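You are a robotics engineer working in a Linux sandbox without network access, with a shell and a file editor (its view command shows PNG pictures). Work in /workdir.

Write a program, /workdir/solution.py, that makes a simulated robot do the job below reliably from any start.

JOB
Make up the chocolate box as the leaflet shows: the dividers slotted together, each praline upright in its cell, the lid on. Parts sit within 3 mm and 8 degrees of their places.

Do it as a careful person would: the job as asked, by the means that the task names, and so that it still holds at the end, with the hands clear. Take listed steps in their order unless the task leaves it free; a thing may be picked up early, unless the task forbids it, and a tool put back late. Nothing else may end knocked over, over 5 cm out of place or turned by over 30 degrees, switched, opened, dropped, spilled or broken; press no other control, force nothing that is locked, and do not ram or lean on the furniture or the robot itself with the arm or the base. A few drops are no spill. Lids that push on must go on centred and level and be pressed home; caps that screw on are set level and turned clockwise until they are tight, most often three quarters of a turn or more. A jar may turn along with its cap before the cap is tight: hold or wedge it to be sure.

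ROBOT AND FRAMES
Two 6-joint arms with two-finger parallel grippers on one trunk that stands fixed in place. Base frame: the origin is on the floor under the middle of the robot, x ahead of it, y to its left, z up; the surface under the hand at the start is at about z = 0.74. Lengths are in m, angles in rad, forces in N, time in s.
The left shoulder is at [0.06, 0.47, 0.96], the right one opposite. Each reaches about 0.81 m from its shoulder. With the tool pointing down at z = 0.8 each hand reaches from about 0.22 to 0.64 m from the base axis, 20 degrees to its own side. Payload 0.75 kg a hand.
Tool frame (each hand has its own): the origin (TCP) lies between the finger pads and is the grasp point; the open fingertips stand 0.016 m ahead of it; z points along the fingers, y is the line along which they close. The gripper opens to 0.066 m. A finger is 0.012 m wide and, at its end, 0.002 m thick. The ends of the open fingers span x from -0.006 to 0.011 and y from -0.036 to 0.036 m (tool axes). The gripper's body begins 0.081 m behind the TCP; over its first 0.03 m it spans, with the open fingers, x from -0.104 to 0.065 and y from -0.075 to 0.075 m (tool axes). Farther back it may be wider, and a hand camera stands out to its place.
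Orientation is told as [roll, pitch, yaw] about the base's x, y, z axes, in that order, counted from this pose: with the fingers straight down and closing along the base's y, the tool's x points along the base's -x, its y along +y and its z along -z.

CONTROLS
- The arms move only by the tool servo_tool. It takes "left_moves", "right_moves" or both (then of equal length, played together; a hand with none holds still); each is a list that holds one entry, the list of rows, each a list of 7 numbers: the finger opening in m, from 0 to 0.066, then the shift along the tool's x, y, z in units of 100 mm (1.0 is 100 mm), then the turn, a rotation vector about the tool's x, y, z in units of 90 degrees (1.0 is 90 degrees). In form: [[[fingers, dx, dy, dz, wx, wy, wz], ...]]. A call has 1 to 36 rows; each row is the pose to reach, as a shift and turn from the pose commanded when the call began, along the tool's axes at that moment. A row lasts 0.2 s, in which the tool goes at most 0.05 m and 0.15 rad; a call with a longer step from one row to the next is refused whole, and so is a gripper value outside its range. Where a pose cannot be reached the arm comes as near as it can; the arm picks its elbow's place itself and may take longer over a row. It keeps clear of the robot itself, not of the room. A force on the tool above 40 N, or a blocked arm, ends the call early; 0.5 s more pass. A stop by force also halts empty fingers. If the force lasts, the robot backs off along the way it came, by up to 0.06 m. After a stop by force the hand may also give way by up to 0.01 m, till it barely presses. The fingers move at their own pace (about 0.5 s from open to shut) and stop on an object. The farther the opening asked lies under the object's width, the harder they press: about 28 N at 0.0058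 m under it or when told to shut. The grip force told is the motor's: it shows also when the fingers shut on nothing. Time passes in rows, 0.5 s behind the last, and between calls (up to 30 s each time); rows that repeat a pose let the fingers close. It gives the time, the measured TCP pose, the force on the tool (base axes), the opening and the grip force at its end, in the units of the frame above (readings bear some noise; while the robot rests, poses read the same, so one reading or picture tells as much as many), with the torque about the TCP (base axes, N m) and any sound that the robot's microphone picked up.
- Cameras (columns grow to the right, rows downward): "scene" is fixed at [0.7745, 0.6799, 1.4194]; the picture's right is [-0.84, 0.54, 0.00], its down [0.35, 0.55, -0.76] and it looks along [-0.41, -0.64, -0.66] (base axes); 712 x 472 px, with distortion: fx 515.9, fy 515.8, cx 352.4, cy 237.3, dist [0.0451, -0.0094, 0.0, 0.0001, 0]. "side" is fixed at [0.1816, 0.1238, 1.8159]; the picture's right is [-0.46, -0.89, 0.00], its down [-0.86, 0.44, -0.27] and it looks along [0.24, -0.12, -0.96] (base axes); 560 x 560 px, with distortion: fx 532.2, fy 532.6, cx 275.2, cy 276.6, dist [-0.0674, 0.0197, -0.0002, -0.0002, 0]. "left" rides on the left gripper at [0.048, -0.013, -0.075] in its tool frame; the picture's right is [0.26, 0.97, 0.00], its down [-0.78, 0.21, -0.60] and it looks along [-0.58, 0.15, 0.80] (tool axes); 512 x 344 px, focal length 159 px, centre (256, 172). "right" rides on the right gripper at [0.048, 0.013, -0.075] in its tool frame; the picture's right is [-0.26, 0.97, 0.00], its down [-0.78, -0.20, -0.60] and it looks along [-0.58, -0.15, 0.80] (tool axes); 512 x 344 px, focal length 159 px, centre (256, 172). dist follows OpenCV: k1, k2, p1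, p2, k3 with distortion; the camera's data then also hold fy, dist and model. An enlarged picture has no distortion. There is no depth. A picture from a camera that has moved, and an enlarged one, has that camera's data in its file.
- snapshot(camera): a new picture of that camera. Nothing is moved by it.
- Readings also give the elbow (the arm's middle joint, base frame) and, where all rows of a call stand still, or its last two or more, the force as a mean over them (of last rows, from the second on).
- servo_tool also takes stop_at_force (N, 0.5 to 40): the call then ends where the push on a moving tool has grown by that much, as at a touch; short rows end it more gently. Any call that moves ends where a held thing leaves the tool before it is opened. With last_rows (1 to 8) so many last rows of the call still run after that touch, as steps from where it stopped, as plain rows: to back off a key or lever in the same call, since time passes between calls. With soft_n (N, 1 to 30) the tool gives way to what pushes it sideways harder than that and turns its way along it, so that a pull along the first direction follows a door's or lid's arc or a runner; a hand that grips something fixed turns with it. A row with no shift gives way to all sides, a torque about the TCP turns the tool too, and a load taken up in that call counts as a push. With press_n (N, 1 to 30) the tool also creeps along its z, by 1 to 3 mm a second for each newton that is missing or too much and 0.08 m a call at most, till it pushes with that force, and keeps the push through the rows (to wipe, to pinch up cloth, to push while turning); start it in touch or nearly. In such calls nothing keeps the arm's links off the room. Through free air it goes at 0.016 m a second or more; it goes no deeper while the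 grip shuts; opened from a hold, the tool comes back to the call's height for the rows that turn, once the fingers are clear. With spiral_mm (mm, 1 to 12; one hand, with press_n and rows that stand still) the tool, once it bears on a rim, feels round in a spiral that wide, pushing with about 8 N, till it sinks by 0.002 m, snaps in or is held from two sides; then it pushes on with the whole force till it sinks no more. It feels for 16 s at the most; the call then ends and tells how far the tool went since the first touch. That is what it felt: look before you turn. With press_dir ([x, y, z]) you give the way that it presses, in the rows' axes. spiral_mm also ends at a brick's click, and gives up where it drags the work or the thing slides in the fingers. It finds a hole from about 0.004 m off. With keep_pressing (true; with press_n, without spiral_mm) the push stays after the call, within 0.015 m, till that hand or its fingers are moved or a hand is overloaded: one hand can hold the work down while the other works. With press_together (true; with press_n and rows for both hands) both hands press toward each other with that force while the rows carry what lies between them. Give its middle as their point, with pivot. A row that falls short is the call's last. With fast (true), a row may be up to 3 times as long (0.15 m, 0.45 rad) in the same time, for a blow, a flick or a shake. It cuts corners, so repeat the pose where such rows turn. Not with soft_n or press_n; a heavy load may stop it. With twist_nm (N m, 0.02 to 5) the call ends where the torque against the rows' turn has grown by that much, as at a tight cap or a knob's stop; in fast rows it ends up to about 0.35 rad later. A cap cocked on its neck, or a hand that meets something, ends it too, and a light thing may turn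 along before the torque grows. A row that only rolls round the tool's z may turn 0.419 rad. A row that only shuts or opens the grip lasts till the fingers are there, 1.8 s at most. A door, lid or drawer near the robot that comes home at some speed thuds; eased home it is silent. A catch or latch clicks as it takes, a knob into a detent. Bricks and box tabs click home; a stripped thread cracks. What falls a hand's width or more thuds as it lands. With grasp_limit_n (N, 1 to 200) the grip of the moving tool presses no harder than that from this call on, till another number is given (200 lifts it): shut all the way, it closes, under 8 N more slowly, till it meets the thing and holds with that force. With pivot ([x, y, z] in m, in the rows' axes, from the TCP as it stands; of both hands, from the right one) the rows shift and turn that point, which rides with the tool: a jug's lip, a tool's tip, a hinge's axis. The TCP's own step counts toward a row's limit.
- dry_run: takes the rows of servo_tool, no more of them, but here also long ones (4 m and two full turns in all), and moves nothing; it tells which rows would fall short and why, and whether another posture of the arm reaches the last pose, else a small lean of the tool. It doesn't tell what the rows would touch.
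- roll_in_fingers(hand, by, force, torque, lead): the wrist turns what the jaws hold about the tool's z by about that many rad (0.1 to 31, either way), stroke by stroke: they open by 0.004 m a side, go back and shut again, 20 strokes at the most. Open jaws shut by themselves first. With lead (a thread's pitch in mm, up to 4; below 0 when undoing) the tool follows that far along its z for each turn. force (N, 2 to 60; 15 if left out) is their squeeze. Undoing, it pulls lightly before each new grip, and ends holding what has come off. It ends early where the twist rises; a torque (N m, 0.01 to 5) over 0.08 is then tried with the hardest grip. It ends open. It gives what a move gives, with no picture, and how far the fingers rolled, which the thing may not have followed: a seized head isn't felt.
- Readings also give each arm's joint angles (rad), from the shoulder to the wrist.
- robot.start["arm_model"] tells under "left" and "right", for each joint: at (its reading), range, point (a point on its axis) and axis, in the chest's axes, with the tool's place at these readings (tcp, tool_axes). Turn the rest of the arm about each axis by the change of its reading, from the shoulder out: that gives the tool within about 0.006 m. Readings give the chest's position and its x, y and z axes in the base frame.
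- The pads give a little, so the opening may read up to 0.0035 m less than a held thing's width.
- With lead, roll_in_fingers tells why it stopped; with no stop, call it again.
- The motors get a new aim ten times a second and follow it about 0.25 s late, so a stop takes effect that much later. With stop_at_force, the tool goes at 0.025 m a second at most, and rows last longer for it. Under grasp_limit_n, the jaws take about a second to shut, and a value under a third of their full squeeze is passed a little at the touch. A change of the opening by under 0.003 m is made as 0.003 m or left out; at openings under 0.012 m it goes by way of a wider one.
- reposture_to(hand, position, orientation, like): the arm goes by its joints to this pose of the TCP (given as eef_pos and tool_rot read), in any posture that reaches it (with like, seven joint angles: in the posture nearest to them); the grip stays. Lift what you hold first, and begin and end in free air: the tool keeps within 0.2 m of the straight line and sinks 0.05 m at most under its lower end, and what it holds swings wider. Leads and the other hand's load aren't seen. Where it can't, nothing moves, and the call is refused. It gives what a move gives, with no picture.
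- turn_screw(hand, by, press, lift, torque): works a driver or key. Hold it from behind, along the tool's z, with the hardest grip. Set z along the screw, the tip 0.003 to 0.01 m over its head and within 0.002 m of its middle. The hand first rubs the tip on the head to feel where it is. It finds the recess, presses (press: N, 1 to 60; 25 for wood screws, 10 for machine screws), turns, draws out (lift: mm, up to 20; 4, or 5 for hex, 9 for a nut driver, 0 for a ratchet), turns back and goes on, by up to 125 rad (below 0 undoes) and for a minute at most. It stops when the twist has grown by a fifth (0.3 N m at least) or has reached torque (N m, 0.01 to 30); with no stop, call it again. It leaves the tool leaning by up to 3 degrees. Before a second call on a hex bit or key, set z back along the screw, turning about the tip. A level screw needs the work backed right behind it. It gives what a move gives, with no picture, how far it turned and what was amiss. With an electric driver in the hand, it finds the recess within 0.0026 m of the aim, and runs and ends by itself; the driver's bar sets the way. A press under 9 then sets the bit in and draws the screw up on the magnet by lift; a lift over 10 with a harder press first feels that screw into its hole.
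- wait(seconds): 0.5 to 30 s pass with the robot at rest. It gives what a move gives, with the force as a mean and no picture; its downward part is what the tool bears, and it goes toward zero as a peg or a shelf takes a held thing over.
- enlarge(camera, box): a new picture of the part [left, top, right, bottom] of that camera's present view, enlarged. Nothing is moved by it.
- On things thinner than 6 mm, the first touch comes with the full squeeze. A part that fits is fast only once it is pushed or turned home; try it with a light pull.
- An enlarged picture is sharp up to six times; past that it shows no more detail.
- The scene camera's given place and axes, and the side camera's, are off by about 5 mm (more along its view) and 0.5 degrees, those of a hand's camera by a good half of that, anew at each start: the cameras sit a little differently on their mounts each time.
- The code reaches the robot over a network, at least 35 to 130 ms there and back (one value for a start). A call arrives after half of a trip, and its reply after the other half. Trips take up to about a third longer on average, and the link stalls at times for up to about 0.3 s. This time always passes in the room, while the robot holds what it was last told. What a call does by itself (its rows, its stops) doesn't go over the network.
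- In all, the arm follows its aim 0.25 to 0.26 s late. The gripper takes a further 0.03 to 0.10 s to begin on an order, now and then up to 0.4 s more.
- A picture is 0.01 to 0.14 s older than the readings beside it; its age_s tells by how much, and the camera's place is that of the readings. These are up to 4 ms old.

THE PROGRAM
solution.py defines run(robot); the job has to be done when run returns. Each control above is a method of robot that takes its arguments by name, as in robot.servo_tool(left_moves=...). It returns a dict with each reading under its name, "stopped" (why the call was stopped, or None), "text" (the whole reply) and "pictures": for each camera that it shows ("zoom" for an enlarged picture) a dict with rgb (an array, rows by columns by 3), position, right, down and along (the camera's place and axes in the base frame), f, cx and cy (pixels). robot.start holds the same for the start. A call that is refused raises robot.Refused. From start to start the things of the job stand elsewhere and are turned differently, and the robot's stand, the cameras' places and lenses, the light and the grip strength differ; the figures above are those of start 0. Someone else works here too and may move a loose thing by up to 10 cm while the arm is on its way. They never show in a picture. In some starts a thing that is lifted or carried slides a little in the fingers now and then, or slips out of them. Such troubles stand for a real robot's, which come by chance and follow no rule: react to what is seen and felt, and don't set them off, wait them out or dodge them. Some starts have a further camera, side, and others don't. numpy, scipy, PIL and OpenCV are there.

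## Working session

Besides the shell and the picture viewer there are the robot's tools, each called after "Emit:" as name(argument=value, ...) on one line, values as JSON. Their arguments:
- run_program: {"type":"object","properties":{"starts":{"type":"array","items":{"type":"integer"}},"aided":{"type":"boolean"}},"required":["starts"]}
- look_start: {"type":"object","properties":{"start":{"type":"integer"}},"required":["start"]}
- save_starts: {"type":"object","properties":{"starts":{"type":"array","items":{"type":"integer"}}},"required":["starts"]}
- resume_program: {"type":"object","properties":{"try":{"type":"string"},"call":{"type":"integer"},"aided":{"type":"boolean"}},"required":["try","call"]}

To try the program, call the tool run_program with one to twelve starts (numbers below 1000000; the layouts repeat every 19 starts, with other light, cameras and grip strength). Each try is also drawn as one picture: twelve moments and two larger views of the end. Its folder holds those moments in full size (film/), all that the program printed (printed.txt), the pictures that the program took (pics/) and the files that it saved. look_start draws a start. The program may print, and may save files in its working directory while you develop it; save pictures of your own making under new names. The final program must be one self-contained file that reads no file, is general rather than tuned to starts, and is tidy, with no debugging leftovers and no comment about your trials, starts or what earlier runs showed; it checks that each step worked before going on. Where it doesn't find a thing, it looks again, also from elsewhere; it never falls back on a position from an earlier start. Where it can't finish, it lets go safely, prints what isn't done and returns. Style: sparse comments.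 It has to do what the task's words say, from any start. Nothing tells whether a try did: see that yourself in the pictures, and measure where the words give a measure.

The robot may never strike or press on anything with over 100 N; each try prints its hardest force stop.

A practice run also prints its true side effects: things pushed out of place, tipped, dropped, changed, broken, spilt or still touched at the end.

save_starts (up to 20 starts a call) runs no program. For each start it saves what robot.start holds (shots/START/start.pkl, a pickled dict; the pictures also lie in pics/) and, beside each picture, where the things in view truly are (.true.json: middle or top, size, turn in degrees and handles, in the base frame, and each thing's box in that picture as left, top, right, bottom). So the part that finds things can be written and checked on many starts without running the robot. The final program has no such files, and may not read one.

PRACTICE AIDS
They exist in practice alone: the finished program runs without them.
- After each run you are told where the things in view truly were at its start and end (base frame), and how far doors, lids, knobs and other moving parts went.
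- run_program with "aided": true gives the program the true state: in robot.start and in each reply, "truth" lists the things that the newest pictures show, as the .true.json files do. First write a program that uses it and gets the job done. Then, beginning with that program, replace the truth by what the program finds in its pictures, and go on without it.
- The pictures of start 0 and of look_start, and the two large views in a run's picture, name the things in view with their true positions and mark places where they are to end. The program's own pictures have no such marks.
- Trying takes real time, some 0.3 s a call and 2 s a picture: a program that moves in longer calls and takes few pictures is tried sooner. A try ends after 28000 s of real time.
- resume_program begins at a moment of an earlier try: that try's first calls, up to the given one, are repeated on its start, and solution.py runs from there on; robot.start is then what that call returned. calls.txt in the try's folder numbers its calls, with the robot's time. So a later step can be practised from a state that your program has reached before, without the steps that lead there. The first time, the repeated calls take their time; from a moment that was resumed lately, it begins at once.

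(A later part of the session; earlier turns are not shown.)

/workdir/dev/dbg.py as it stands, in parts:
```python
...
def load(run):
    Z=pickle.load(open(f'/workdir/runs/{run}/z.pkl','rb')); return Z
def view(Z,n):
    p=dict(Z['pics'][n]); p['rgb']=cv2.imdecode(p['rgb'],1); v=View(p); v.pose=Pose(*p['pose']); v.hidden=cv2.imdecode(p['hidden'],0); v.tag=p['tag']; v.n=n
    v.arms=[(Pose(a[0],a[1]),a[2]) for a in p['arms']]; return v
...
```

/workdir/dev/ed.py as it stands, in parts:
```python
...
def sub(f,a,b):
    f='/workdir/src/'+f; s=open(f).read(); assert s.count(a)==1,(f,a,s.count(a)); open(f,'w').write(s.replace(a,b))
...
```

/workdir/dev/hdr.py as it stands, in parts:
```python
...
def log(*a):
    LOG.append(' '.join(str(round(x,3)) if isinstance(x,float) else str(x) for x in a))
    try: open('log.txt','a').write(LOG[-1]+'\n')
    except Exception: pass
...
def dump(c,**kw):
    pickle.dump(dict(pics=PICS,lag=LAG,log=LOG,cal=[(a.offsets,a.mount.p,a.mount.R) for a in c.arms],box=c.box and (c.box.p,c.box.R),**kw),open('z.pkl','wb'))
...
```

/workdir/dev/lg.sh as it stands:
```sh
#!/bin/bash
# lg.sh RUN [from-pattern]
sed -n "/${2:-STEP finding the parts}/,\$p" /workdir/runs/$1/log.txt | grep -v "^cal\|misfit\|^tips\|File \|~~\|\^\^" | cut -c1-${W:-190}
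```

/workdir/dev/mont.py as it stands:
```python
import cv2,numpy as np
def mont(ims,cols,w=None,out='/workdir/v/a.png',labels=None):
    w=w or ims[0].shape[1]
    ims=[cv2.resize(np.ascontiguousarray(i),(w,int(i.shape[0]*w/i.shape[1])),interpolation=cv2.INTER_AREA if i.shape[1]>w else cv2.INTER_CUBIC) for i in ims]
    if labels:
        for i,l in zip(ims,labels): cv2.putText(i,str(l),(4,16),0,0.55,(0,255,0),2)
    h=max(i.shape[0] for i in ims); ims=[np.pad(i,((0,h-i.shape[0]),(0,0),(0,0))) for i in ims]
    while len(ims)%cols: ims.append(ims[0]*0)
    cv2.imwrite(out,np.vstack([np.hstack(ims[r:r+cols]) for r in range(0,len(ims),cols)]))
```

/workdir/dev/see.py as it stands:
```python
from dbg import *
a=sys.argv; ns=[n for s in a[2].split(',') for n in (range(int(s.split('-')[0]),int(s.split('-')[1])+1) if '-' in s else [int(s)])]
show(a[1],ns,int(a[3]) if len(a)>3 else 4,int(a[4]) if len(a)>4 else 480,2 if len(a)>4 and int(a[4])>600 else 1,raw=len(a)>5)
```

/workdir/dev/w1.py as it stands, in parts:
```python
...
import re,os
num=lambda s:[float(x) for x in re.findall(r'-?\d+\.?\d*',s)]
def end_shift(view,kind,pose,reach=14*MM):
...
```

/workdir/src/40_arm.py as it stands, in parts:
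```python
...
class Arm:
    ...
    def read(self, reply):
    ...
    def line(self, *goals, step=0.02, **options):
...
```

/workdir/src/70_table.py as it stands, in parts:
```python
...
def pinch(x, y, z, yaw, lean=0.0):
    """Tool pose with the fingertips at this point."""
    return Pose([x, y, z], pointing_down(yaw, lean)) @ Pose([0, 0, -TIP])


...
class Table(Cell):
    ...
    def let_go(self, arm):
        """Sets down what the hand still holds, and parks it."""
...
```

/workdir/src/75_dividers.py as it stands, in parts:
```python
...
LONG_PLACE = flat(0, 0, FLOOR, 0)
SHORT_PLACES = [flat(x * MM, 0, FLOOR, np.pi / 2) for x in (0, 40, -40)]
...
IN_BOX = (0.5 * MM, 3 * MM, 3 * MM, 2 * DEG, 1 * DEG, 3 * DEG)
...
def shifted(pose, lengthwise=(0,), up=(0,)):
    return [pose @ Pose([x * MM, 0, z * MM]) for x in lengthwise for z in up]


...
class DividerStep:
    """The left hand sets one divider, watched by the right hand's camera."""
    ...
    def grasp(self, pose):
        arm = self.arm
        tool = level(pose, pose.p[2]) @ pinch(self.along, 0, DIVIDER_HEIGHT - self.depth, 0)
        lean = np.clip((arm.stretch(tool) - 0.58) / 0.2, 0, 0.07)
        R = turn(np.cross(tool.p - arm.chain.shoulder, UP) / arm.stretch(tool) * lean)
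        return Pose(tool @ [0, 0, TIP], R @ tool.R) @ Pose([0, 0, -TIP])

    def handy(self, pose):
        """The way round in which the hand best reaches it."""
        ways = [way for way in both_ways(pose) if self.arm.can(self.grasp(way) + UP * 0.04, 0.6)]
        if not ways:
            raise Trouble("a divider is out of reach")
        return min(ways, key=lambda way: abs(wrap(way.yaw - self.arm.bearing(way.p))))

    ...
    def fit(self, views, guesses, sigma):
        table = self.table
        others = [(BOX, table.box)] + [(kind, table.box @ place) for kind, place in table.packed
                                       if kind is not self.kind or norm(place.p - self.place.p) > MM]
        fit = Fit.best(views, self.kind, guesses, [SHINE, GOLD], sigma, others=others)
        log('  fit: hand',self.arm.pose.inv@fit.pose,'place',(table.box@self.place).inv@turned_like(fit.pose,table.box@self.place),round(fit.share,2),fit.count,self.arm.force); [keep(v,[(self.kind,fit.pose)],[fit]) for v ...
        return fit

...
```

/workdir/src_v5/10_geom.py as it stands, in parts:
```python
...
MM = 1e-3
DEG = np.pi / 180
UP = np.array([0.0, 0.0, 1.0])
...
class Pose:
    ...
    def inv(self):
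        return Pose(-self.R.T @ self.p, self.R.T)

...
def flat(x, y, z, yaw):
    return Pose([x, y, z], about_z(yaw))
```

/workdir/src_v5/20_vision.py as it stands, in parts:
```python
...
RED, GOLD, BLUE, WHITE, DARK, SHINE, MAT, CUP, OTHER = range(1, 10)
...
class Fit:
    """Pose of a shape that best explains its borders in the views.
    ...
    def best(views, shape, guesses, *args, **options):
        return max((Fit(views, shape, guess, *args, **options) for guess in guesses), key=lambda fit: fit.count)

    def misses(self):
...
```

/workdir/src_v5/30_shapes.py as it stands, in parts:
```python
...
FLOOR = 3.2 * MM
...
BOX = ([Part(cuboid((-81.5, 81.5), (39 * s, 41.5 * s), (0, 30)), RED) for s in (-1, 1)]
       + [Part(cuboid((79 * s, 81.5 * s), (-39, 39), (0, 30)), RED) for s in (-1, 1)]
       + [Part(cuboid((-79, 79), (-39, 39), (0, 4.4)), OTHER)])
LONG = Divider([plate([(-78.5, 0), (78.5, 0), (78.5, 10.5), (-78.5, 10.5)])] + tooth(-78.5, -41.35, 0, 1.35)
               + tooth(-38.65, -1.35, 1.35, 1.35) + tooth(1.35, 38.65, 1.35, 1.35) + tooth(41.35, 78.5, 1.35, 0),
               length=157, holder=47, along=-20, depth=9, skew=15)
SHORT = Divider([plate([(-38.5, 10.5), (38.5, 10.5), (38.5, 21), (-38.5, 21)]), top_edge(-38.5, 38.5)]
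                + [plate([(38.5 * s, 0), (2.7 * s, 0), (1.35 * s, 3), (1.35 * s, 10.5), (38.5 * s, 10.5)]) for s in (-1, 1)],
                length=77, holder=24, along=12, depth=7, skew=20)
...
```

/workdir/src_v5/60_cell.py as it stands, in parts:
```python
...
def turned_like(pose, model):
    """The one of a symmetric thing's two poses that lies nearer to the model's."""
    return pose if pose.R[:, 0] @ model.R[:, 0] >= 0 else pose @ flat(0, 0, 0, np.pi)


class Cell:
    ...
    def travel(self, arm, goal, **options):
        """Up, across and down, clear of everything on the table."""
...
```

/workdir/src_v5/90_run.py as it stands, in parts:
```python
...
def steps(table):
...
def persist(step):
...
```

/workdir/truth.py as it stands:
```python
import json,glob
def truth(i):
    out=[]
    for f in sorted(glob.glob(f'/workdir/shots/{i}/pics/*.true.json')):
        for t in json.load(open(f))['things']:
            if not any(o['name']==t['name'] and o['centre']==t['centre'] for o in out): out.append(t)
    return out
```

View /workdir/v/a.png

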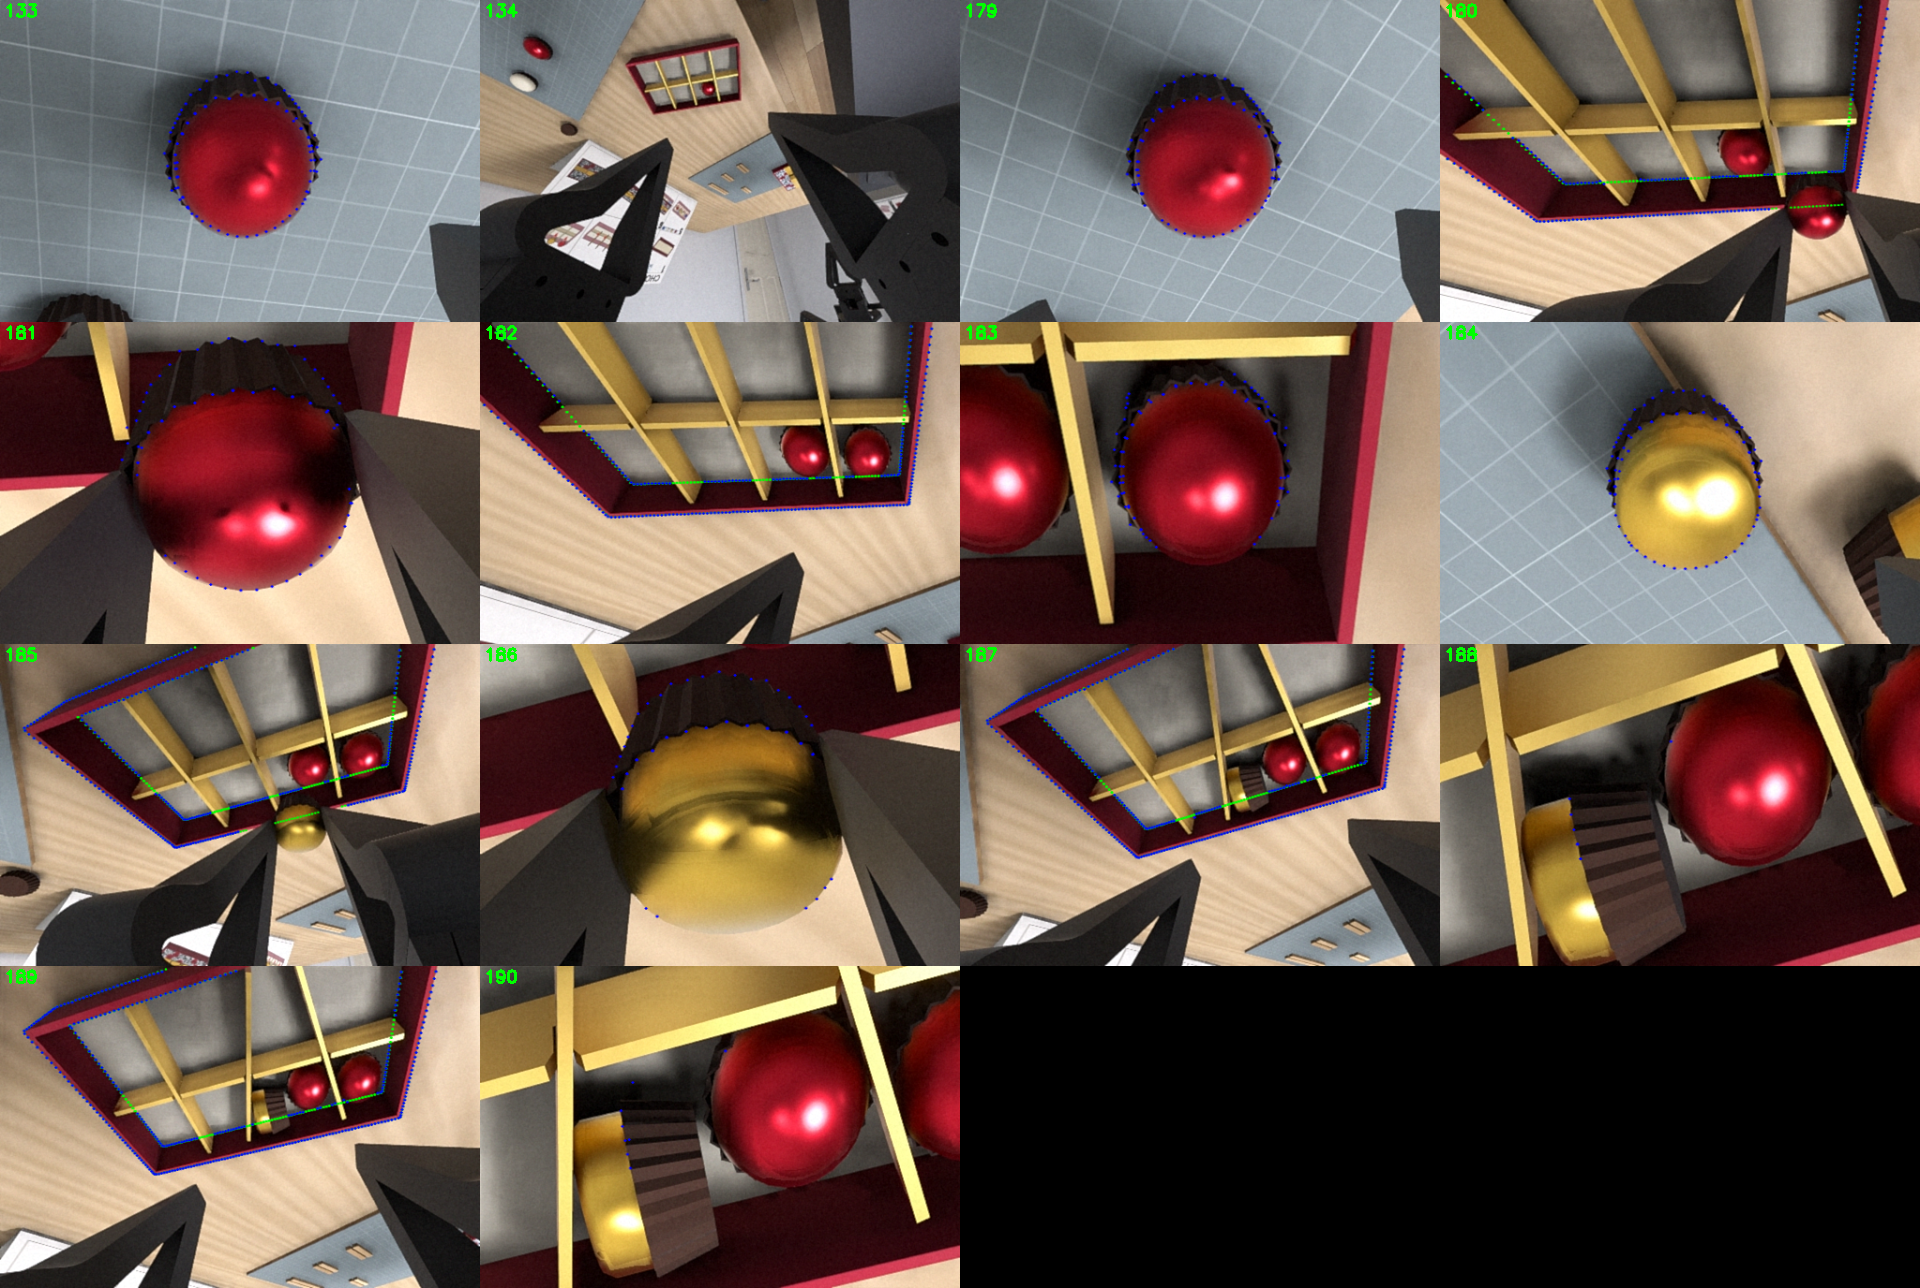

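```bash
cd /workdir; for f in runs/*/log.txt; do awk -v f=$f '/^STEP/{s=$0} /left the tool/{print f, "|", s, "|", $2, $5,$6, substr($0,index($0,"one [")+4)}' $f; done | cut -c6-170; grep -n "regrip\|recentre\|def settle" -A32 src_v3/80_pralines.py | sed -n 1,70p
```

```text
016_start19/log.txt |  | left row 5 [ 4.7 -6.4 -0.7]
019_start19/log.txt |  | left row 7 [ 4.8 -1.2  0.7] t: 176.9
019_start19/log.txt |  | the was stopped: n_path>.Stopped: the left arm was stopped: stopped in row 7 (left hand): the held thing left the tool; the commanded pose i
020_start19/log.txt | STEP the pralines | right row 9 [2.3 3.3 1.1] 449.3 <[ 435.8 -117.4  821.3] [-34.4 156.4   4. ]>
020_start19/log.txt | STEP the pralines | right row 2 [4.1 8.3 0.6] 572.4 <[331.  -26.3 784.1] [ 65.9 152.4  -8. ]>
020_start19/log.txt | STEP the pralines | right row 2 [ 4.6 10.  -0.3] 586.2 <[330.8 -27.5 784.2] [ 66.1 152.3  -8.2]>
020_start19/log.txt | STEP the pralines | right row 2 [-3.3 -4.4  7.3] 623.4 <[327.6 -33.6 781.1] [ 74.6 148.9  -9.6]>
020_start19/log.txt | STEP the pralines | right row 2 [ 5.2 11.7  2.9] 643.5 <[330.1 -35.1 781.4] [ 67.3 151.8  -8.8]>
020_start19/log.txt | STEP the pralines | right row 2 [5.3 9.6 1.6] 657.5 <[330.9 -36.1 781.5] [ 67.1 151.8  -8.3]>
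020_start19/log.txt | STEP the pralines | right row 2 [ 4.1 10.  -0.6] 674.4 <[330.  -33.9 782.4] [ 65.5 147.6 -10.9]>
020_start19/log.txt | STEP the pralines | right row 2 [0.1 1.  0.4] 685.6 <[332.5 -36.2 784.9] [ 65.  147.7 -11.3]>
020_start19/log.txt | STEP the pralines | right row 2 [ 3.8  9.8 -0.5] 696.3 <[330.2 -35.2 782.8] [ 64.6 147.8 -10.9]>
020_start19/log.txt | STEP the pralines | right row 2 [3.  6.8 1. ] 715.0 <[331.8 -35.5 783.5] [ 65.1 147.6 -11.2]>
020_start19/log.txt | STEP the pralines | right row 1 [-0.7 -1.8  0.8] 841.6 <[347.9 -68.3 779.9] [ 45.7 138.6 -14.9]>
020_start19/log.txt | STEP the pralines | right row 3 [0.2 0.2 0.9] 905.5 <[348.6 -84.3 782.9] [ 45.4 139.1 -14.5]>
020_start19/log.txt | STEP the pralines | right row 3 [-2.5 -8.   0.7] 958.8 <[350.8 -91.8 785.2] [ 55.4 135.7 -17.1]>
020_start19/log.txt | STEP the pralines | right row 3 [-2.6 -6.7 -0.1] 999.8 <[ 358.2 -106.3  781.4] [ 55.2 135.9 -17.4]>
020_start48/log.txt | STEP the pralines | right row 1 [ 4.5  6.8 -0.5] 707.9 <[326.7 -28.6 782.5] [-75.5 153.1   7.4]>
020_start48/log.txt | STEP the pralines | right row 2 [3.7 7.3 0.3] 819.3 <[285.6  88.3 785.5] [-149.1   84.8   19.3]>
020_start48/log.txt | STEP the pralines | right row 2 [-1.7 -4.5 -0.2] 836.8 <[287.2  90.5 784.3] [-127.1  111.3   17.2]>
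020_start48/log.txt | STEP the pralines | right row 2 [-1.9 -4.9 -0.5] 852.2 <[286.1  87.9 783.3] [-119.9  118.7   15.9]>
022_start19/log.txt | STEP the pralines 420.9 | right row 4 [ 0.3  0.5 -1.2] 528.7 <[ 512.9 -338.9  802.9] [-23.3 178.1  -0.3]>
022_start46/log.txt | STEP bringing the box within reach 225.0 | left row 9 [ 5.4 -5.6  0.7] 259.8 <[379.5  61.6 789.9] [ 79.5 155.4  -4.6]>
022_start47/log.txt | STEP the pralines 440.2 | right row 4 [-2.9 -3.7 -0.6] 591.8 <[289.9 -84.5 799.3] [-107.6  139.5    4.7]>
022_start50/log.txt | STEP the pralines 398.5 | right row 4 [ 3.3  1.3 -0.7] 513.5 <[ 538.6 -240.6  801.8] [-39.8 150.1   8.9]>
022_start50/log.txt | STEP the pralines 398.5 | right row 4 [ 4.6  1.4 -0.2] 535.7 <[ 534.2 -242.   794.3] [-40.3 151.2   8.6]>
022_start50/log.txt | STEP the pralines 398.5 | right row 4 [ 3.7  1.7 -0.6] 558.4 <[ 536.2 -241.8  795.8] [-40.9 150.4   8.3]>
022_start50/log.txt | STEP the pralines 398.5 | right row 4 [3.7 3.3 1.1] 809.7 <[525.7 -91.9 805.1] [-62.4 153.5   8.4]>
022_start52/log.txt | STEP the pralines 433.7 | right row 4 [ 1.5  0.2 -0.7] 553.1 <[ 456.8 -398.   803.5] [-24.  178.1  -0.5]>
022_start52/log.txt | STEP the pralines 433.7 | right row 1 [4.5 1.5 0. ] 587.2 <[ 535.  -365.8  783.2] [-23.4 177.4   0.2]>
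022_start52/log.txt | STEP the pralines 433.7 | right row 4 [ 7.8  3.7 -0.4] 688.1 <[ 574.1 -220.3  803.4] [-45.3 169.6   2.1]>
022_start52/log.txt | STEP the pralines 433.7 | right row 4 [7.9 3.7 1.2] 711.6 <[ 574.  -220.7  801.8] [-45.1 169.2   1.9]>
022_start52/log.txt | STEP the pralines 433.7 | right row 3 [-1.  -0.2  0. ] 864.1 <[ 483.1 -560.3  796.4] [ 24.1 178.4  -0.4]>
022_start52/log.txt | STEP the pralines 433.7 | right row 4 [-1.2  1.  -1.1] 885.6 <[ 486.5 -559.9  798.1] [ 23.8 177.8  -0.3]>
022_start52/log.txt | STEP the pralines 433.7 | right row 4 [-2.9  0.  -0.1] 906.4 <[ 484.5 -558.   795.3] [ 23.2 178.5  -0.1]>
022_start52/log.txt | STEP the pralines 433.7 | right row 3 [ 6.4 -1.1 -0.5] 928.1 <[ 487.  -556.9  797.4] [ 23.  177.3   0. ]>
022_start52/log.txt | STEP the pralines 433.7 | right row 4 [ 2.6 -1.2  0.8] 949.0 <[ 484.3 -556.6  794.7] [ -24.  -178.1    0.2]>
022_start52/log.txt | STEP the pralines 433.7 | right row 4 [ 3.8 -0.7  0.5] 969.7 <[ 487.2 -555.   795.5] [ 23.4 178.3   0.2]>
022_start52/log.txt | STEP the pralines 433.7 | right row 4 [-1.3  0.1 -0.7] 1013.9 <[ 484.3 -557.1  796.8] [ -23.5 -178.4    0.6]>
022_start52/log.txt | STEP the pralines 433.7 | right row 4 [-1.4  0.3 -0.1] 1057.9 <[ 487.7 -557.7  796.6] [ 23.5 178.4  -0.6]>
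022_start56/log.txt | STEP the pralines 413.0 | right row 4 [ 4.7  4.8 -0.5] 712.8 <[439.5   7.2 791.9] [-81.4 140.5  14.6]>
024_start58/log.txt | STEP the pralines 423.6 | right row 4 [-3.5 -0.3 -0.1] 593.7 <[ 550.  -423.   804.7] [  0.7 164.4   0. ]>
025_start68/log.txt | STEP short divider 3 404.8 | left row 2 [-1.8  1.9 -0.2] 469.0 <[275.1  94.3 786.6] [156.2  89.    0.5]>
025_start83/log.txt | STEP the pralines 452.9 | right row 16 [-1.4 -4.8  0. ] 473.5 <[314.5 112.2 818.3] [-99.9 129.4  17.4]>
025_start83/log.txt | STEP the pralines 452.9 | right row 1 [-3.1 -4.2  0.9] 916.6 <[387.3  71.1 780.6] [-80.9 139.7  13.7]>
025_start83/log.txt | STEP the pralines 452.9 | right row 4 [ 3.8  5.3 -0.5] 918.3 <[385.8  67.3 789.9] [-81.5 140.9  12.7]>
025_start83/log.txt | STEP the pralines 452.9 | right row 11 [-10.4  -6.3   2.4] 994.0 <[ 561.4 -181.8  765.1] [-77.1 155.7   5. ]>
282:    def settle(self, colour, place):
283-        """Tells whether the praline stands in the middle of its cell; if it is off, sets it right."""
284-        table, arm = self.table, self.arm
285-        pose = self.locate(colour, place)
286-        if pose is None:
287-            self.delivered, self.lost_at = False, table.box.p
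288-            return False
289-        self.lost_at = None
290-        if norm((pose.p - table.box @ place.p)[:2]) < CENTRED:
291-            return True
292-        grips = [self.lowering(place, around(pose.p, pointing_down(yaw, lean), PACKING_DEPTH), 0.3 * MM)
293-                 for yaw in table.box.yaw + YAWS for lean in np.arange(0, 36, 5) * DEG]
294-        grips.sort(key=lambda grip: self.awkwardness(grip[0]) + grip[1] / MM)
295-        tool = next((tool for tool, _ in grips if arm.can(tool, 0.595) and arm.can(tool + UP * 0.045, 0.595)), None)
296-        if tool is None:
297-            raise Trouble("a praline cannot be set right")
298-        log('RECENTRE',round(grips[0][1]*1e3,1),(np.array([heading(tool.R[:,1])-np.pi/2-table.box.yaw,np.arccos(-tool.R[2,2])])/DEG).round())  #DBG
299-        arm.opening, self.errand = 0.036, partial(self.put, colour, place, tool.R)
300-        table.travel(arm, tool + UP * 0.04)
301-        pose, before = self.locate(colour, place), pose
302-        if pose and norm(arm.pose.p - tool.p) < 0.05:
303-            self.close_on(pose, tool + (pose.p - before.p), 0.0285, 0.7)
304-            if self.holds():
305-                self.release(place, tool.R, 0)
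306-        return False
307-
308-
```

```bash
cd /workdir; grep -l "REGRIP\|regrip" runs/*/log.txt runs/*/solution.py | head -30; head -5 runs/025_start83/calls.txt; grep -n "left the tool" runs/025_start83/calls.txt | cut -c1-200; ls runs/025_start83/pics | head -5
```

```text
1 0.8 s reposture_to
2 1.5 s reposture_to
3 4.2 s servo_tool
4 7.5 s servo_tool
5 7.6 s snapshot
000_left.json
000_left.png
000_right.json
000_right.png
000_scene.json
```

```bash
cd /workdir; W=170 dev/lg.sh 025_start79 "STEP short divider 2" | grep -v "trim\|watch\|slot\|close" | awk '/STEP the pral/{exit} /fit: hand/{n++; if(n%2) next} {print}' | head -50;  W=170 dev/lg.sh 025_start68 "STEP short divider 3" | grep -v "watch\|slot\|close" | awk '/STEP the pral/{exit} /fit: hand/{n++; if(n%2) next} {print}' | head -30
```

```text
STEP short divider 2 339.3
pinched 0.9 <[12.1  0.8 29.1] [  0.2 179.9  -1.6]>
  fit: hand <[ 6.8  0.2 27.6] [   0.1 -178.7    0.6]> place <[ 4.5  1.9 41.3] [ 0.1  1.  19.9]> 0.72 128 [ 1.5 -2.1  4.8]
  fit: hand <[ 7.2 -0.2 28. ] [   0.8 -177.5    0.5]> place <[ 0.7  0.  28.7] [ 0.   1.6 19.8]> 0.63 104 [ 2.5 -4.4 -2.5]
  fit: hand <[ 6.9 -0.4 28. ] [   0.1 -177.5    0.5]> place <[-1.2 -0.9 14.5] [-0.1  0.5  0.6]> 0.6 70 [ 0.8 -1.8  4.3]
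  mouth <[-1.4 -1.2  9. ] [-0.6  0.1 -0.3]> [ 1.  -0.4  6.4]
  seat 0 <[-1.3 -1.5  8.7] [-0.4  0.  -0.3]> [-4.1  6.5 13.4] 0.9
  fit: hand <[ 7.   0.2 28. ] [  -0.1 -177.5    0.5]> place <[-0.1 -0.  14.6] [-0.4  0.2 -0.5]> 0.55 72 [ 5.7 -9.3 -6.4]
  mouth <[0.5 0.8 8.8] [-0.   0.3 -0.4]> [-5.2  7.2  8.1]
  seat 1 <[-0.6 -1.   8.5] [-0.4  0.5 -0.4]> [-2.8  4.  17.1] 0.9
  fit: hand <[ 7.  -0.1 28. ] [  -0.1 -177.5    0.6]> place <[ 0.  -0.7 12.7] [0.2 0.2 0.1]> 0.59 70 [-0.5 -1.4 -7.7]
  mouth <[ 0.2 -0.6  9.3] [-0.2  0.1  0. ]> [-4.6  6.3 12.7]
  seat 2 <[-0.5 -1.5  8.6] [-0.2  0.1 -0.1]> [-6.9  9.1 19.3] 0.9
  fit: hand <[ 7.3 -0.2 28. ] [   0.1 -177.4    0.8]> place <[-0.2  0.5 11.4] [ 0.4 -0.2 -0.1]> 0.59 73 [ 3.4 -5.  -8.7]
  mouth <[0.3 0.7 8.3] [ 0.1 -0.2 -0.2]> [-0.9  2.5 12.7]
  seat 3 <[-0.4 -0.8  8.3] [-0.  -0.2 -0.3]> [-5.1  7.9 19.4] 0.9
 CHECK 77 <[0.3 0.3 0.5] [-1.3  0.  -0.7]> 1.0
STEP short divider 3 421.5
pinched 0.9 <[11.5  0.2 30. ] [  0.2 179.7  -1.5]>
  fit: hand <[11.9  0.2 30. ] [   0.2 -179.6    1. ]> place <[-0.   0.3 37.9] [ 0.6  0.2 19.9]> 0.56 122 [ 1.3 -1.5  3.1]
  fit: hand <[ 4.7  0.1 29.1] [   0.3 -179.4    1. ]> place <[ 1.1 -0.5 32.2] [-0.2  0.2 19.9]> 0.77 141 [ 0.6 -0.5 -1.2]
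  fit: hand <[ 4.9 -0.  28.9] [   0.1 -179.5    1.1]> place <[ 0.7  1.4 12.9] [ 0.2  0.2 -0.3]> 0.59 73 [-1.5  1.2  4. ]
  mouth <[ 0.1 -0.3  8. ] [-0.2 -0.1 -0.1]> [ 2.6 -1.6  7.3]
  seat 0 <[-0.2 -1.6  7.7] [-0.4 -0.1 -0.2]> [ 3.2 -4.9 14.7] 0.9
  fit: hand <[ 4.9 -0.2 28.8] [   0.2 -179.4    0.9]> place <[ 0.5  0.4 13.6] [-0.4  0.1 -0.5]> 0.59 73 [ 10.2 -13.6  -5.8]
  mouth <[-0.6 -1.4  8.4] [-0.3  0.2  0.2]> [-1.8  1.8  5.5]
  seat 1 <[-1.2 -2.9  8. ] [-0.5  0.1 -0. ]> [ 3.3 -3.9 15.1] 0.9
  fit: hand <[ 4.8 -0.3 28.7] [   0.2 -179.3    0.8]> place <[ 0.5  1.3 14. ] [ 0.   0.1 -0.3]> 0.54 68 [ 11.4 -13.1  -6. ]
  mouth <[ 0.5 -2.   8.4] [-0.5 -0.   0.1]> [-8.5 10.   6.2]
  seat 2 <[ 0.3 -2.8  7.8] [-0.5  0.1  0.1]> [ 1.4 -0.4 13.9] 0.9
  fit: hand <[ 4.7 -0.5 28.7] [   0.4 -179.3    0.9]> place <[ 0.9  1.1 13.7] [ 0.   0.  -0.4]> 0.6 74 [ 11.3 -13.4  -5.7]
  mouth <[ 0.1 -1.9  8.3] [-0.5  0.3  0.3]> [-8.3 10.8  7.5]
  seat 3 <[ 0.5 -1.6  8.1] [-0.3  0.2  0.3]> [ 0.2  0.  11.8] 0.9
  fit: hand <[12.2 53.8 73.4] [-179.9   -3.8   -0.2]> place <[ 0.3 -0.5  0.3] [ 0.1  0.3 -2.3]> 0.95 275 [ 1.7 -2.1  3. ]
 CHECK 77 <[ 0.3 -0.5  0.3] [ 0.1  0.3 -2.3]> 2.2
STEP short divider 3 404.8
     trim 0 True [ 0.1  0.1 -0.4  0.1] [ 0.1  0.1 -0.4] [ 0.1  0.1 -0.4]
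pinched 1.0 <[12.1  0.1 29.4] [  -0.1 -180.    -0.1]>
  fit: hand <[12.6  0.8 27.3] [ -0.3 177.3  -0.1]> place <[-1.   1.4 42. ] [ 0.6 -3.  19.6]> 0.69 143 [ 0.5 -1.3  3.8]
     trim 0 True [ 0.9 -0.4  1.   0.2] [ 0.9 -0.4  1. ] [ 0.9 -0.4  1. ]
  fit: hand <[12.8  1.  28.5] [ -0.5 178.   -0.4]> place <[ 1.2  0.8 27.8] [-0.1  0.6 19.7]> 0.71 144 [ 2.4 -2.7  3.7]
     trim 3 True [-0.9 -0.1  0.1  0.3] [-1.5 -1.5 -1.7] [ 2.1 -0.1  2.4]
     trim 1 True [-0.2 -0.1  0.4  0.1] [-0.2 -0.2  0.4] [ 2.  -0.1  1.1]
     trim 1 True [ 0.6  0.2 -0.1  0. ] [ 0.6 -0.5 -0.1] [1.1 0.2 1.3]
  fit: hand <[13.2  0.6 28.5] [ -0.7 177.9  -0.1]> place <[ 0.3  0.  12. ] [-0.  -0.2  0.2]> 0.62 110 [-1.6  2.2  2.2]
     trim 0 True [ 0.3  0.   0.7 -0.2] [0.3 0.  0.7] [0.3 0.  0.7]
  mouth <[1.6 1.9 4.5] [ 0.5 -0.5  0.1]> [-3.3  3.5  4.2]
     trim 1 True [ 1.1  0.2  0.1 -0. ] [ 1.1 -0.2  0.1] [2.4 0.2 0.5]
  seat 0 <[-0.6 -1.4  2. ] [-0.2 -0.   0.1]> [-0.3 -0.6  5.1] 1.0
 CHECK 77 <[-0.4 -3.2  9. ] [1.1 0.3 0.3]> 3.6
     trim 0 True [-0.7  0.6  1.   0. ] [-0.7  0.6  1. ] [-0.7  0.6  1. ]
pinched 0.0 <[12.8 -0.2 28.6] [  0.  180.    1.9]>
  fit: hand <[  9.3 -52.6  70.2] [  0.6 179.5   1. ]> place <[0.5 2.5 6.2] [-0.8 -0.5  0.3]> 0.86 278 [-6.6  9.8  0.6]
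 CHECK 77 <[0.5 2.5 6.2] [-0.8 -0.5  0.3]> 2.8
     trim 2 True [ 0.3 -0.1  0.1 -0.1] [-0.6 -0.9 -1.7] [ 0.3 -0.1  0.1]
pinched 1.0 <[11.9  0.3 29.9] [ -0.1 179.6   0.9]>
STOP left stopped in row 2 (left hand): the held thing left the tool; the commanded pose is now the measured one [-1.8  1.9 -0.2] 469.0 <[275.1  94.3 786.6] [156.2  89.  
anchor left [-0.1 -0.1 -0.   0.1 -0.  -0.1] [[0.1, -0.2, 0.2, 0.2, 0.1, -0.0], [-0.1, -0.2, 0.2, -0.1, -0.2, -0.1]] None
 CHECK 77 <[0.3 0.3 0.2] [-0.7  0.2  0.2]> 0.6
```

```bash
cd /workdir; W=170 dev/lg.sh 025_start68 "STEP short divider 3" | grep -B3 CHECK | head -12; n=$(dev/lg.sh 025_start68 "STEP short divider 3" | grep -B3 CHECK | grep watch | head -6 | awk '{print $2}' | paste -sd,); cd dev; python3 see.py 025_start68 $n 2 620
```

```text
  watch 124 <[313.9  85.9 739.5] [  0.3  -0.1 -30.7]> 0.96 304
  watch 125 <[313.   87.4 740.4] [  0.1   0.  -30.7]> 0.81 331
  fit: hand <[ 10.4 -52.2  68.2] [-178.5    0.6   -0. ]> place <[-0.4 -3.2  9. ] [1.1 0.3 0.3]> 0.86 280 [ 0.9 -2.1  3.9]
 CHECK 77 <[-0.4 -3.2  9. ] [1.1 0.3 0.3]> 3.6
--
  watch 126 <[314.9  85.1 740.3] [  0.2  -0.1 -30.6]> 0.96 304
  watch 127 <[313.8  86.9 740.4] [  0.1   0.  -30.7]> 0.81 330
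  fit: hand <[  9.3 -52.6  70.2] [  0.6 179.5   1. ]> place <[0.5 2.5 6.2] [-0.8 -0.5  0.3]> 0.86 278 [-6.6  9.8  0.6]
 CHECK 77 <[0.5 2.5 6.2] [-0.8 -0.5  0.3]> 2.8
--
  watch 128 <[316.9  84.1 740.1] [  0.2  -0.2 -30.4]> 0.96 301
  watch 129 <[315.7  85.8 740.5] [  0.    0.  -30.5]> 0.81 332
```

View /workdir/v/a.png

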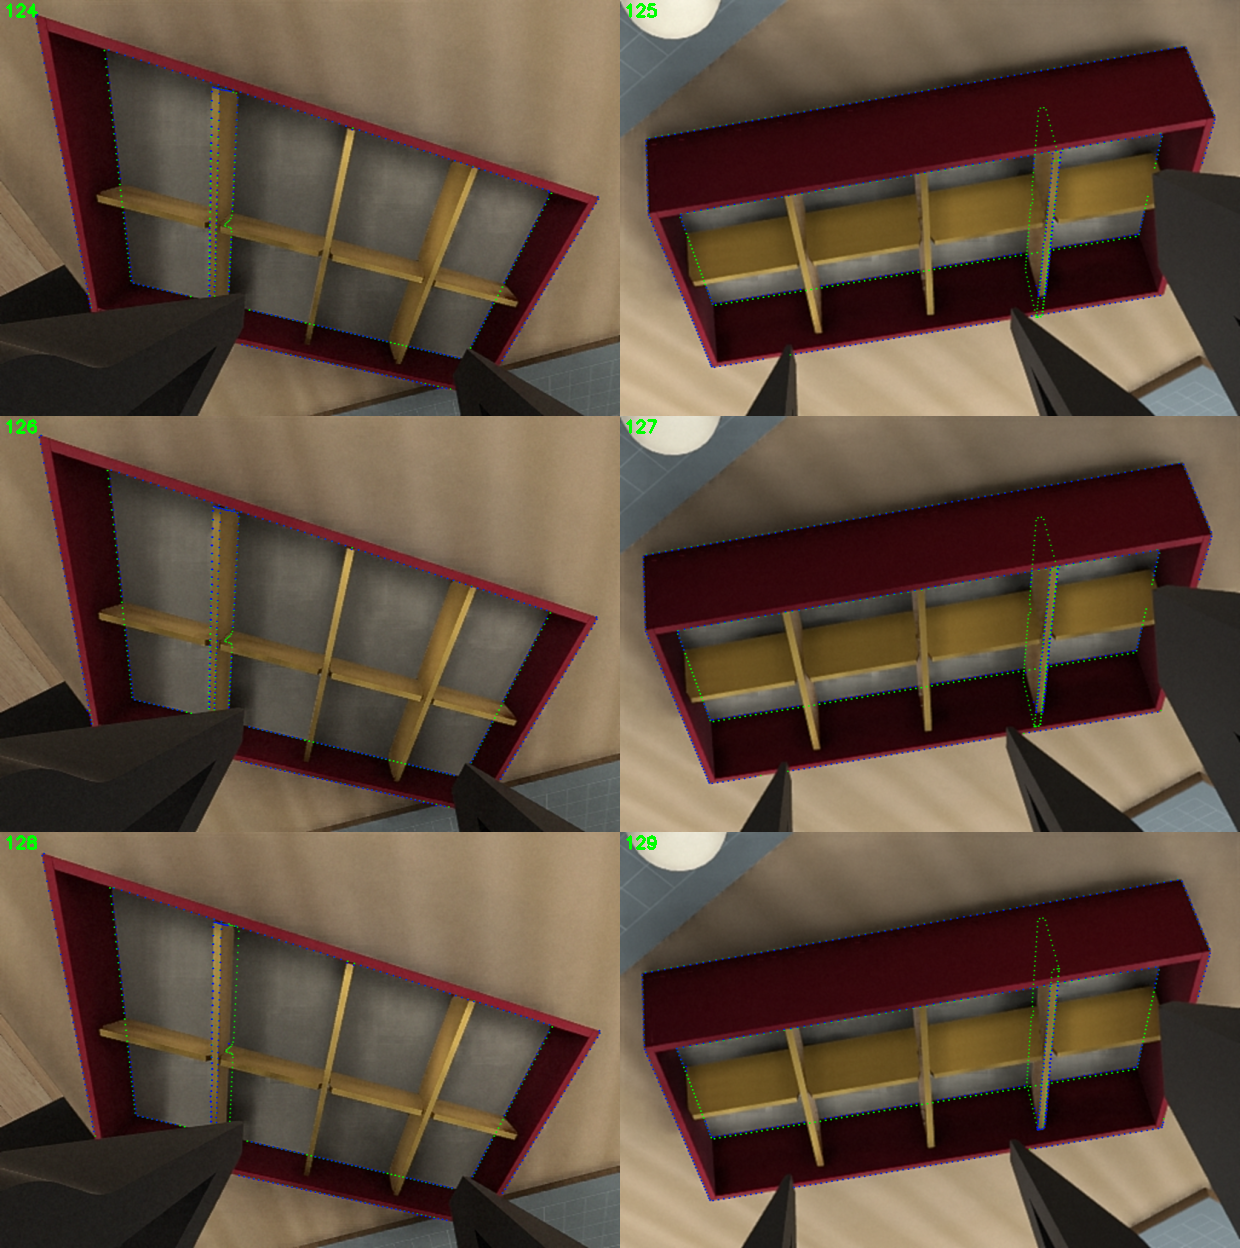

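```bash
cd /workdir/dev; cat > w3.py <<'E'
from dbg import *
import re
num=lambda s:[float(x) for x in re.findall(r'-?\d+\.?\d*',s)]
k=0
for f in sorted(glob.glob('/workdir/runs/0[12]*/z.pkl')):
    run=f.split('/')[-2]
    try: L=open(f.replace('z.pkl','log.txt')).read().splitlines()
    except: continue
    Z=None
    for i,l in enumerate(L):
        if l.startswith(' CHECK 77') and 'watch' in L[i-2]:
            z=num(l)[3]; k+=1
            if z<1.5 and k%25: continue
            Z=Z or load(run); ns=[int(num(L[j])[0]) for j in (i-3,i-2)]; V=[view(Z,n) for n in ns]
            for v in V: v.pose=Pose(*Z['pics'][v.n]['drawn'][-1]['pose'])
            D=Z['pics'][ns[0]]['drawn']; box=Pose(*D[0]['items'][0][1:]); got=Pose(*D[-1]['items'][0][1:])
            x=round((box.inv@got.p)[0]/.04)*.04; place=turned_like(box@flat(x,0,FLOOR,np.pi/2),got)
            others=[(BOX,box),(LONG,box@LONG_PLACE)]; out=''
            for up,sig in ((0,(0.5*MM,1*MM,0.5*MM,2*DEG,1*DEG,3*DEG)),(0,IN_BOX),(5,IN_BOX),(10,IN_BOX)):
                F=Fit(V,SHORT,shifted(place,up=(up,))[0],[SHINE,GOLD],sig,others=others); m=place.inv@F.pose
                out+=' | %s %.2f %d'%((m.p*1e3).round(1),F.share,F.count)
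            seat=[q for q in L[:i] if q.startswith('  seat')][-1]
            print(run,ns[0],'seat z',num(seat)[3],'z',z,out)
E
python3 w3.py
```

```text
020_start43 99 seat z 3.1 z 2.2  | [-0.2 -1.4  2.1] 0.69 229 | [-0.2 -1.5  2.2] 0.69 231 | [-0.2 -1.4  2.2] 0.70 233 | [-0.5 -3.5  9.8] 0.31 102
020_start43 103 seat z 3.2 z 2.1  | [ 0.3 -2.2  1.2] 0.50 155 | [ 0.2 -2.9  1.9] 0.55 187 | [ 0.2 -2.8  2.1] 0.66 221 | [ 0.4 -0.  11.6] 0.30 104
020_start43 107 seat z 0.5 z 2.2  | [-0.2 -0.6  1.7] 0.61 200 | [-0.5 -0.5  2.2] 0.69 236 | [-0.5 -0.5  2.2] 0.70 238 | [ 0.1  1.8 10.7] 0.36 127
020_start43 111 seat z 1.8 z 2.2  | [ 0.2 -0.   1.6] 0.63 204 | [0.  0.1 2.2] 0.69 227 | [-0.   0.1  2.2] 0.69 226 | [ 0.4  2.3 10.5] 0.33 109
020_start43 115 seat z 1.3 z 2.0  | [-0.2 -0.8  1.7] 0.64 216 | [-0.2 -0.8  1.8] 0.64 218 | [-0.3 -0.7  2. ] 0.68 227 | [ 0.1  1.7 11. ] 0.34 113
020_start43 119 seat z 1.4 z 2.1  | [-0.1 -0.1  2. ] 0.70 228 | [-0.1 -0.1  2.1] 0.70 229 | [-0.1 -0.1  2.1] 0.70 227 | [ 0.2  2.3 10.8] 0.33 111
020_start43 123 seat z 1.6 z 2.1  | [-0.3  0.2  1.7] 0.60 194 | [-0.3  0.2  1.8] 0.61 205 | [-0.5  0.2  2.1] 0.66 226 | [ 0.   2.6 10.8] 0.36 125
020_start43 127 seat z 1.7 z 1.7  | [-0.4  0.4  1.7] 0.64 210 | [-0.4  0.4  1.7] 0.64 210 | [-0.4  0.4  1.8] 0.64 210 | [-0.1  2.7 10.2] 0.37 131
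020_start43 137 seat z 2.5 z 2.7  | [-0.4  0.2  2.6] 0.72 241 | [-0.4  0.2  2.7] 0.72 241 | [-0.4  0.2  2.7] 0.72 241 | [-0.4 -0.9  6.7] 0.46 156
020_start43 141 seat z 1.0 z 2.6  | [-0.4  0.3  2.6] 0.74 253 | [-0.4  0.3  2.6] 0.74 253 | [-0.4  0.3  2.6] 0.74 252 | [0.3 1.2 6.1] 0.43 154
020_start43 145 seat z 2.1 z 2.7  | [-0.4  0.9  2.6] 0.77 261 | [-0.4  0.9  2.7] 0.77 262 | [-0.4  0.9  2.7] 0.77 262 | [-0.5  1.   2.7] 0.74 264
020_start43 149 seat z 1.8 z 2.5  | [-0.3 -1.4  2.4] 0.73 251 | [-0.4 -1.4  2.5] 0.73 249 | [-0.3 -1.4  2.5] 0.72 241 | [-0.1 -0.1  7.2] 0.46 161
020_start43 153 seat z 1.3 z 2.6  | [-0.5  0.2  2.6] 0.72 245 | [-0.6  0.2  2.6] 0.72 246 | [-0.6  0.2  2.6] 0.72 246 | [-0.3  1.2  6.5] 0.45 157
020_start43 157 seat z 1.8 z 2.6  | [-0.6  0.9  2.6] 0.77 265 | [-0.7  0.9  2.6] 0.77 265 | [-0.7  0.9  2.6] 0.77 265 | [-0.7  0.9  2.6] 0.73 250
020_start43 161 seat z 1.4 z 2.6  | [-0.3 -0.1  2.6] 0.76 254 | [-0.3 -0.1  2.6] 0.76 254 | [-0.3 -0.1  2.6] 0.76 254 | [0.3 0.8 6. ] 0.43 140
020_start43 165 seat z 2.1 z 2.6  | [-0.6  0.4  2.6] 0.76 260 | [-0.6  0.4  2.6] 0.76 260 | [-0.7  0.4  2.6] 0.76 260 | [-0.7  0.5  2.7] 0.68 242
020_start43 169 seat z 1.7 z 2.6  | [-0.7  0.7  2.6] 0.76 261 | [-0.7  0.7  2.6] 0.75 260 | [-0.7  0.7  2.6] 0.76 262 | [-0.7  0.7  2.7] 0.74 261
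020_start43 173 seat z 2.2 z 2.6  | [-0.6 -1.2  2.5] 0.71 242 | [-0.6 -1.2  2.6] 0.71 245 | [-0.6 -1.2  2.6] 0.71 246 | [-0.7  0.   6.7] 0.47 163
022_start41 103 seat z 1.7 z 0.5  | [-0.   0.8  0.4] 0.93 262 | [-0.   0.8  0.4] 0.93 262 | [-0.   0.8  0.5] 0.93 262 | [-0.2  0.7  0.5] 0.90 285
022_start52 113 seat z 1.1 z 0.2  | [-0.1  0.9  0.2] 0.93 266 | [-0.1  1.   0.2] 0.93 266 | [-0.1  1.1  0.2] 0.93 266 | [-0.2 -1.3  9.9] 0.47 161
024_start63 119 seat z 2.0 z 0.6  | [-0.4  0.4 -0.2] 0.85 224 | [-0.2  0.6  0.6] 0.88 236 | [-0.2  0.7  0.6] 0.88 235 | [-0.3  0.6  0.1] 0.87 230
025_start68 124 seat z 2.0 z 9.0  | [-0.5 -0.7  0.3] 0.96 264 | [-0.6 -0.9  0.4] 0.96 267 | [-0.6 -0.9  0.5] 0.95 263 | [-0.4 -3.2  9. ] 0.86 280
025_start68 126 seat z 2.0 z 6.2  | [0.4 0.6 0.2] 0.95 256 | [0.5 0.9 0.4] 0.95 259 | [0.6 0.9 0.5] 0.95 259 | [0.5 2.5 6.2] 0.86 278
025_start76 119 seat z 2.0 z -0.0  | [ 0.5 -0.6 -0. ] 0.88 241 | [ 0.5 -0.7 -0. ] 0.88 241 | [ 0.5 -0.7 -0. ] 0.88 240 | [ 0.4 -3.2  8.6] 0.42 142
```

```bash
cd /workdir/dev; cat > /tmp/e.py <<'E'
from ed import *
sub('20_vision.py','''        return max((Fit(views, shape, guess, *args, **options) for guess in guesses), key=lambda fit: fit.count)
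''','''        return max((Fit(views, shape, guess, *args, **options) for guess in guesses), key=lambda fit: fit.count * fit.share ** 2)
''')
E
PYTHONPATH=. python3 /tmp/e.py
cat > x9.py <<'E'


def run(robot):
    table = Table(robot); S=steps(table)
    try:
        for name,f in S[:2]+S[3:5]:
            table.tag=name; log('STEP',name,table.left.reply['t']); persist(f)
        d=DividerStep(table,SHORT,SHORT_PLACES[1]); arm=table.left
        d.run(); table.packed.pop()
        for k in range(18):
            log('STEP cycle',k,arm.reply['t'])
            pose=d.handy(table.box@d.place); d.place=turned_like(d.place,table.box.inv@pose)
            table.travel(arm,d.grasp(pose)+UP*.03)
            if not d.pinch(pose): d.let_go(); continue
            arm.line(arm.pose+UP*.035,step=.006)
            table.travel(arm,pinch(.42,.33,.8,0))
            d.run(); table.packed.pop()
    except Exception: import traceback; log(traceback.format_exc()); print(traceback.format_exc()[-200:])
    dump(table)
E
cd ..; python3 build.py dev dev/x9.py
```

```text
2170 lines
```

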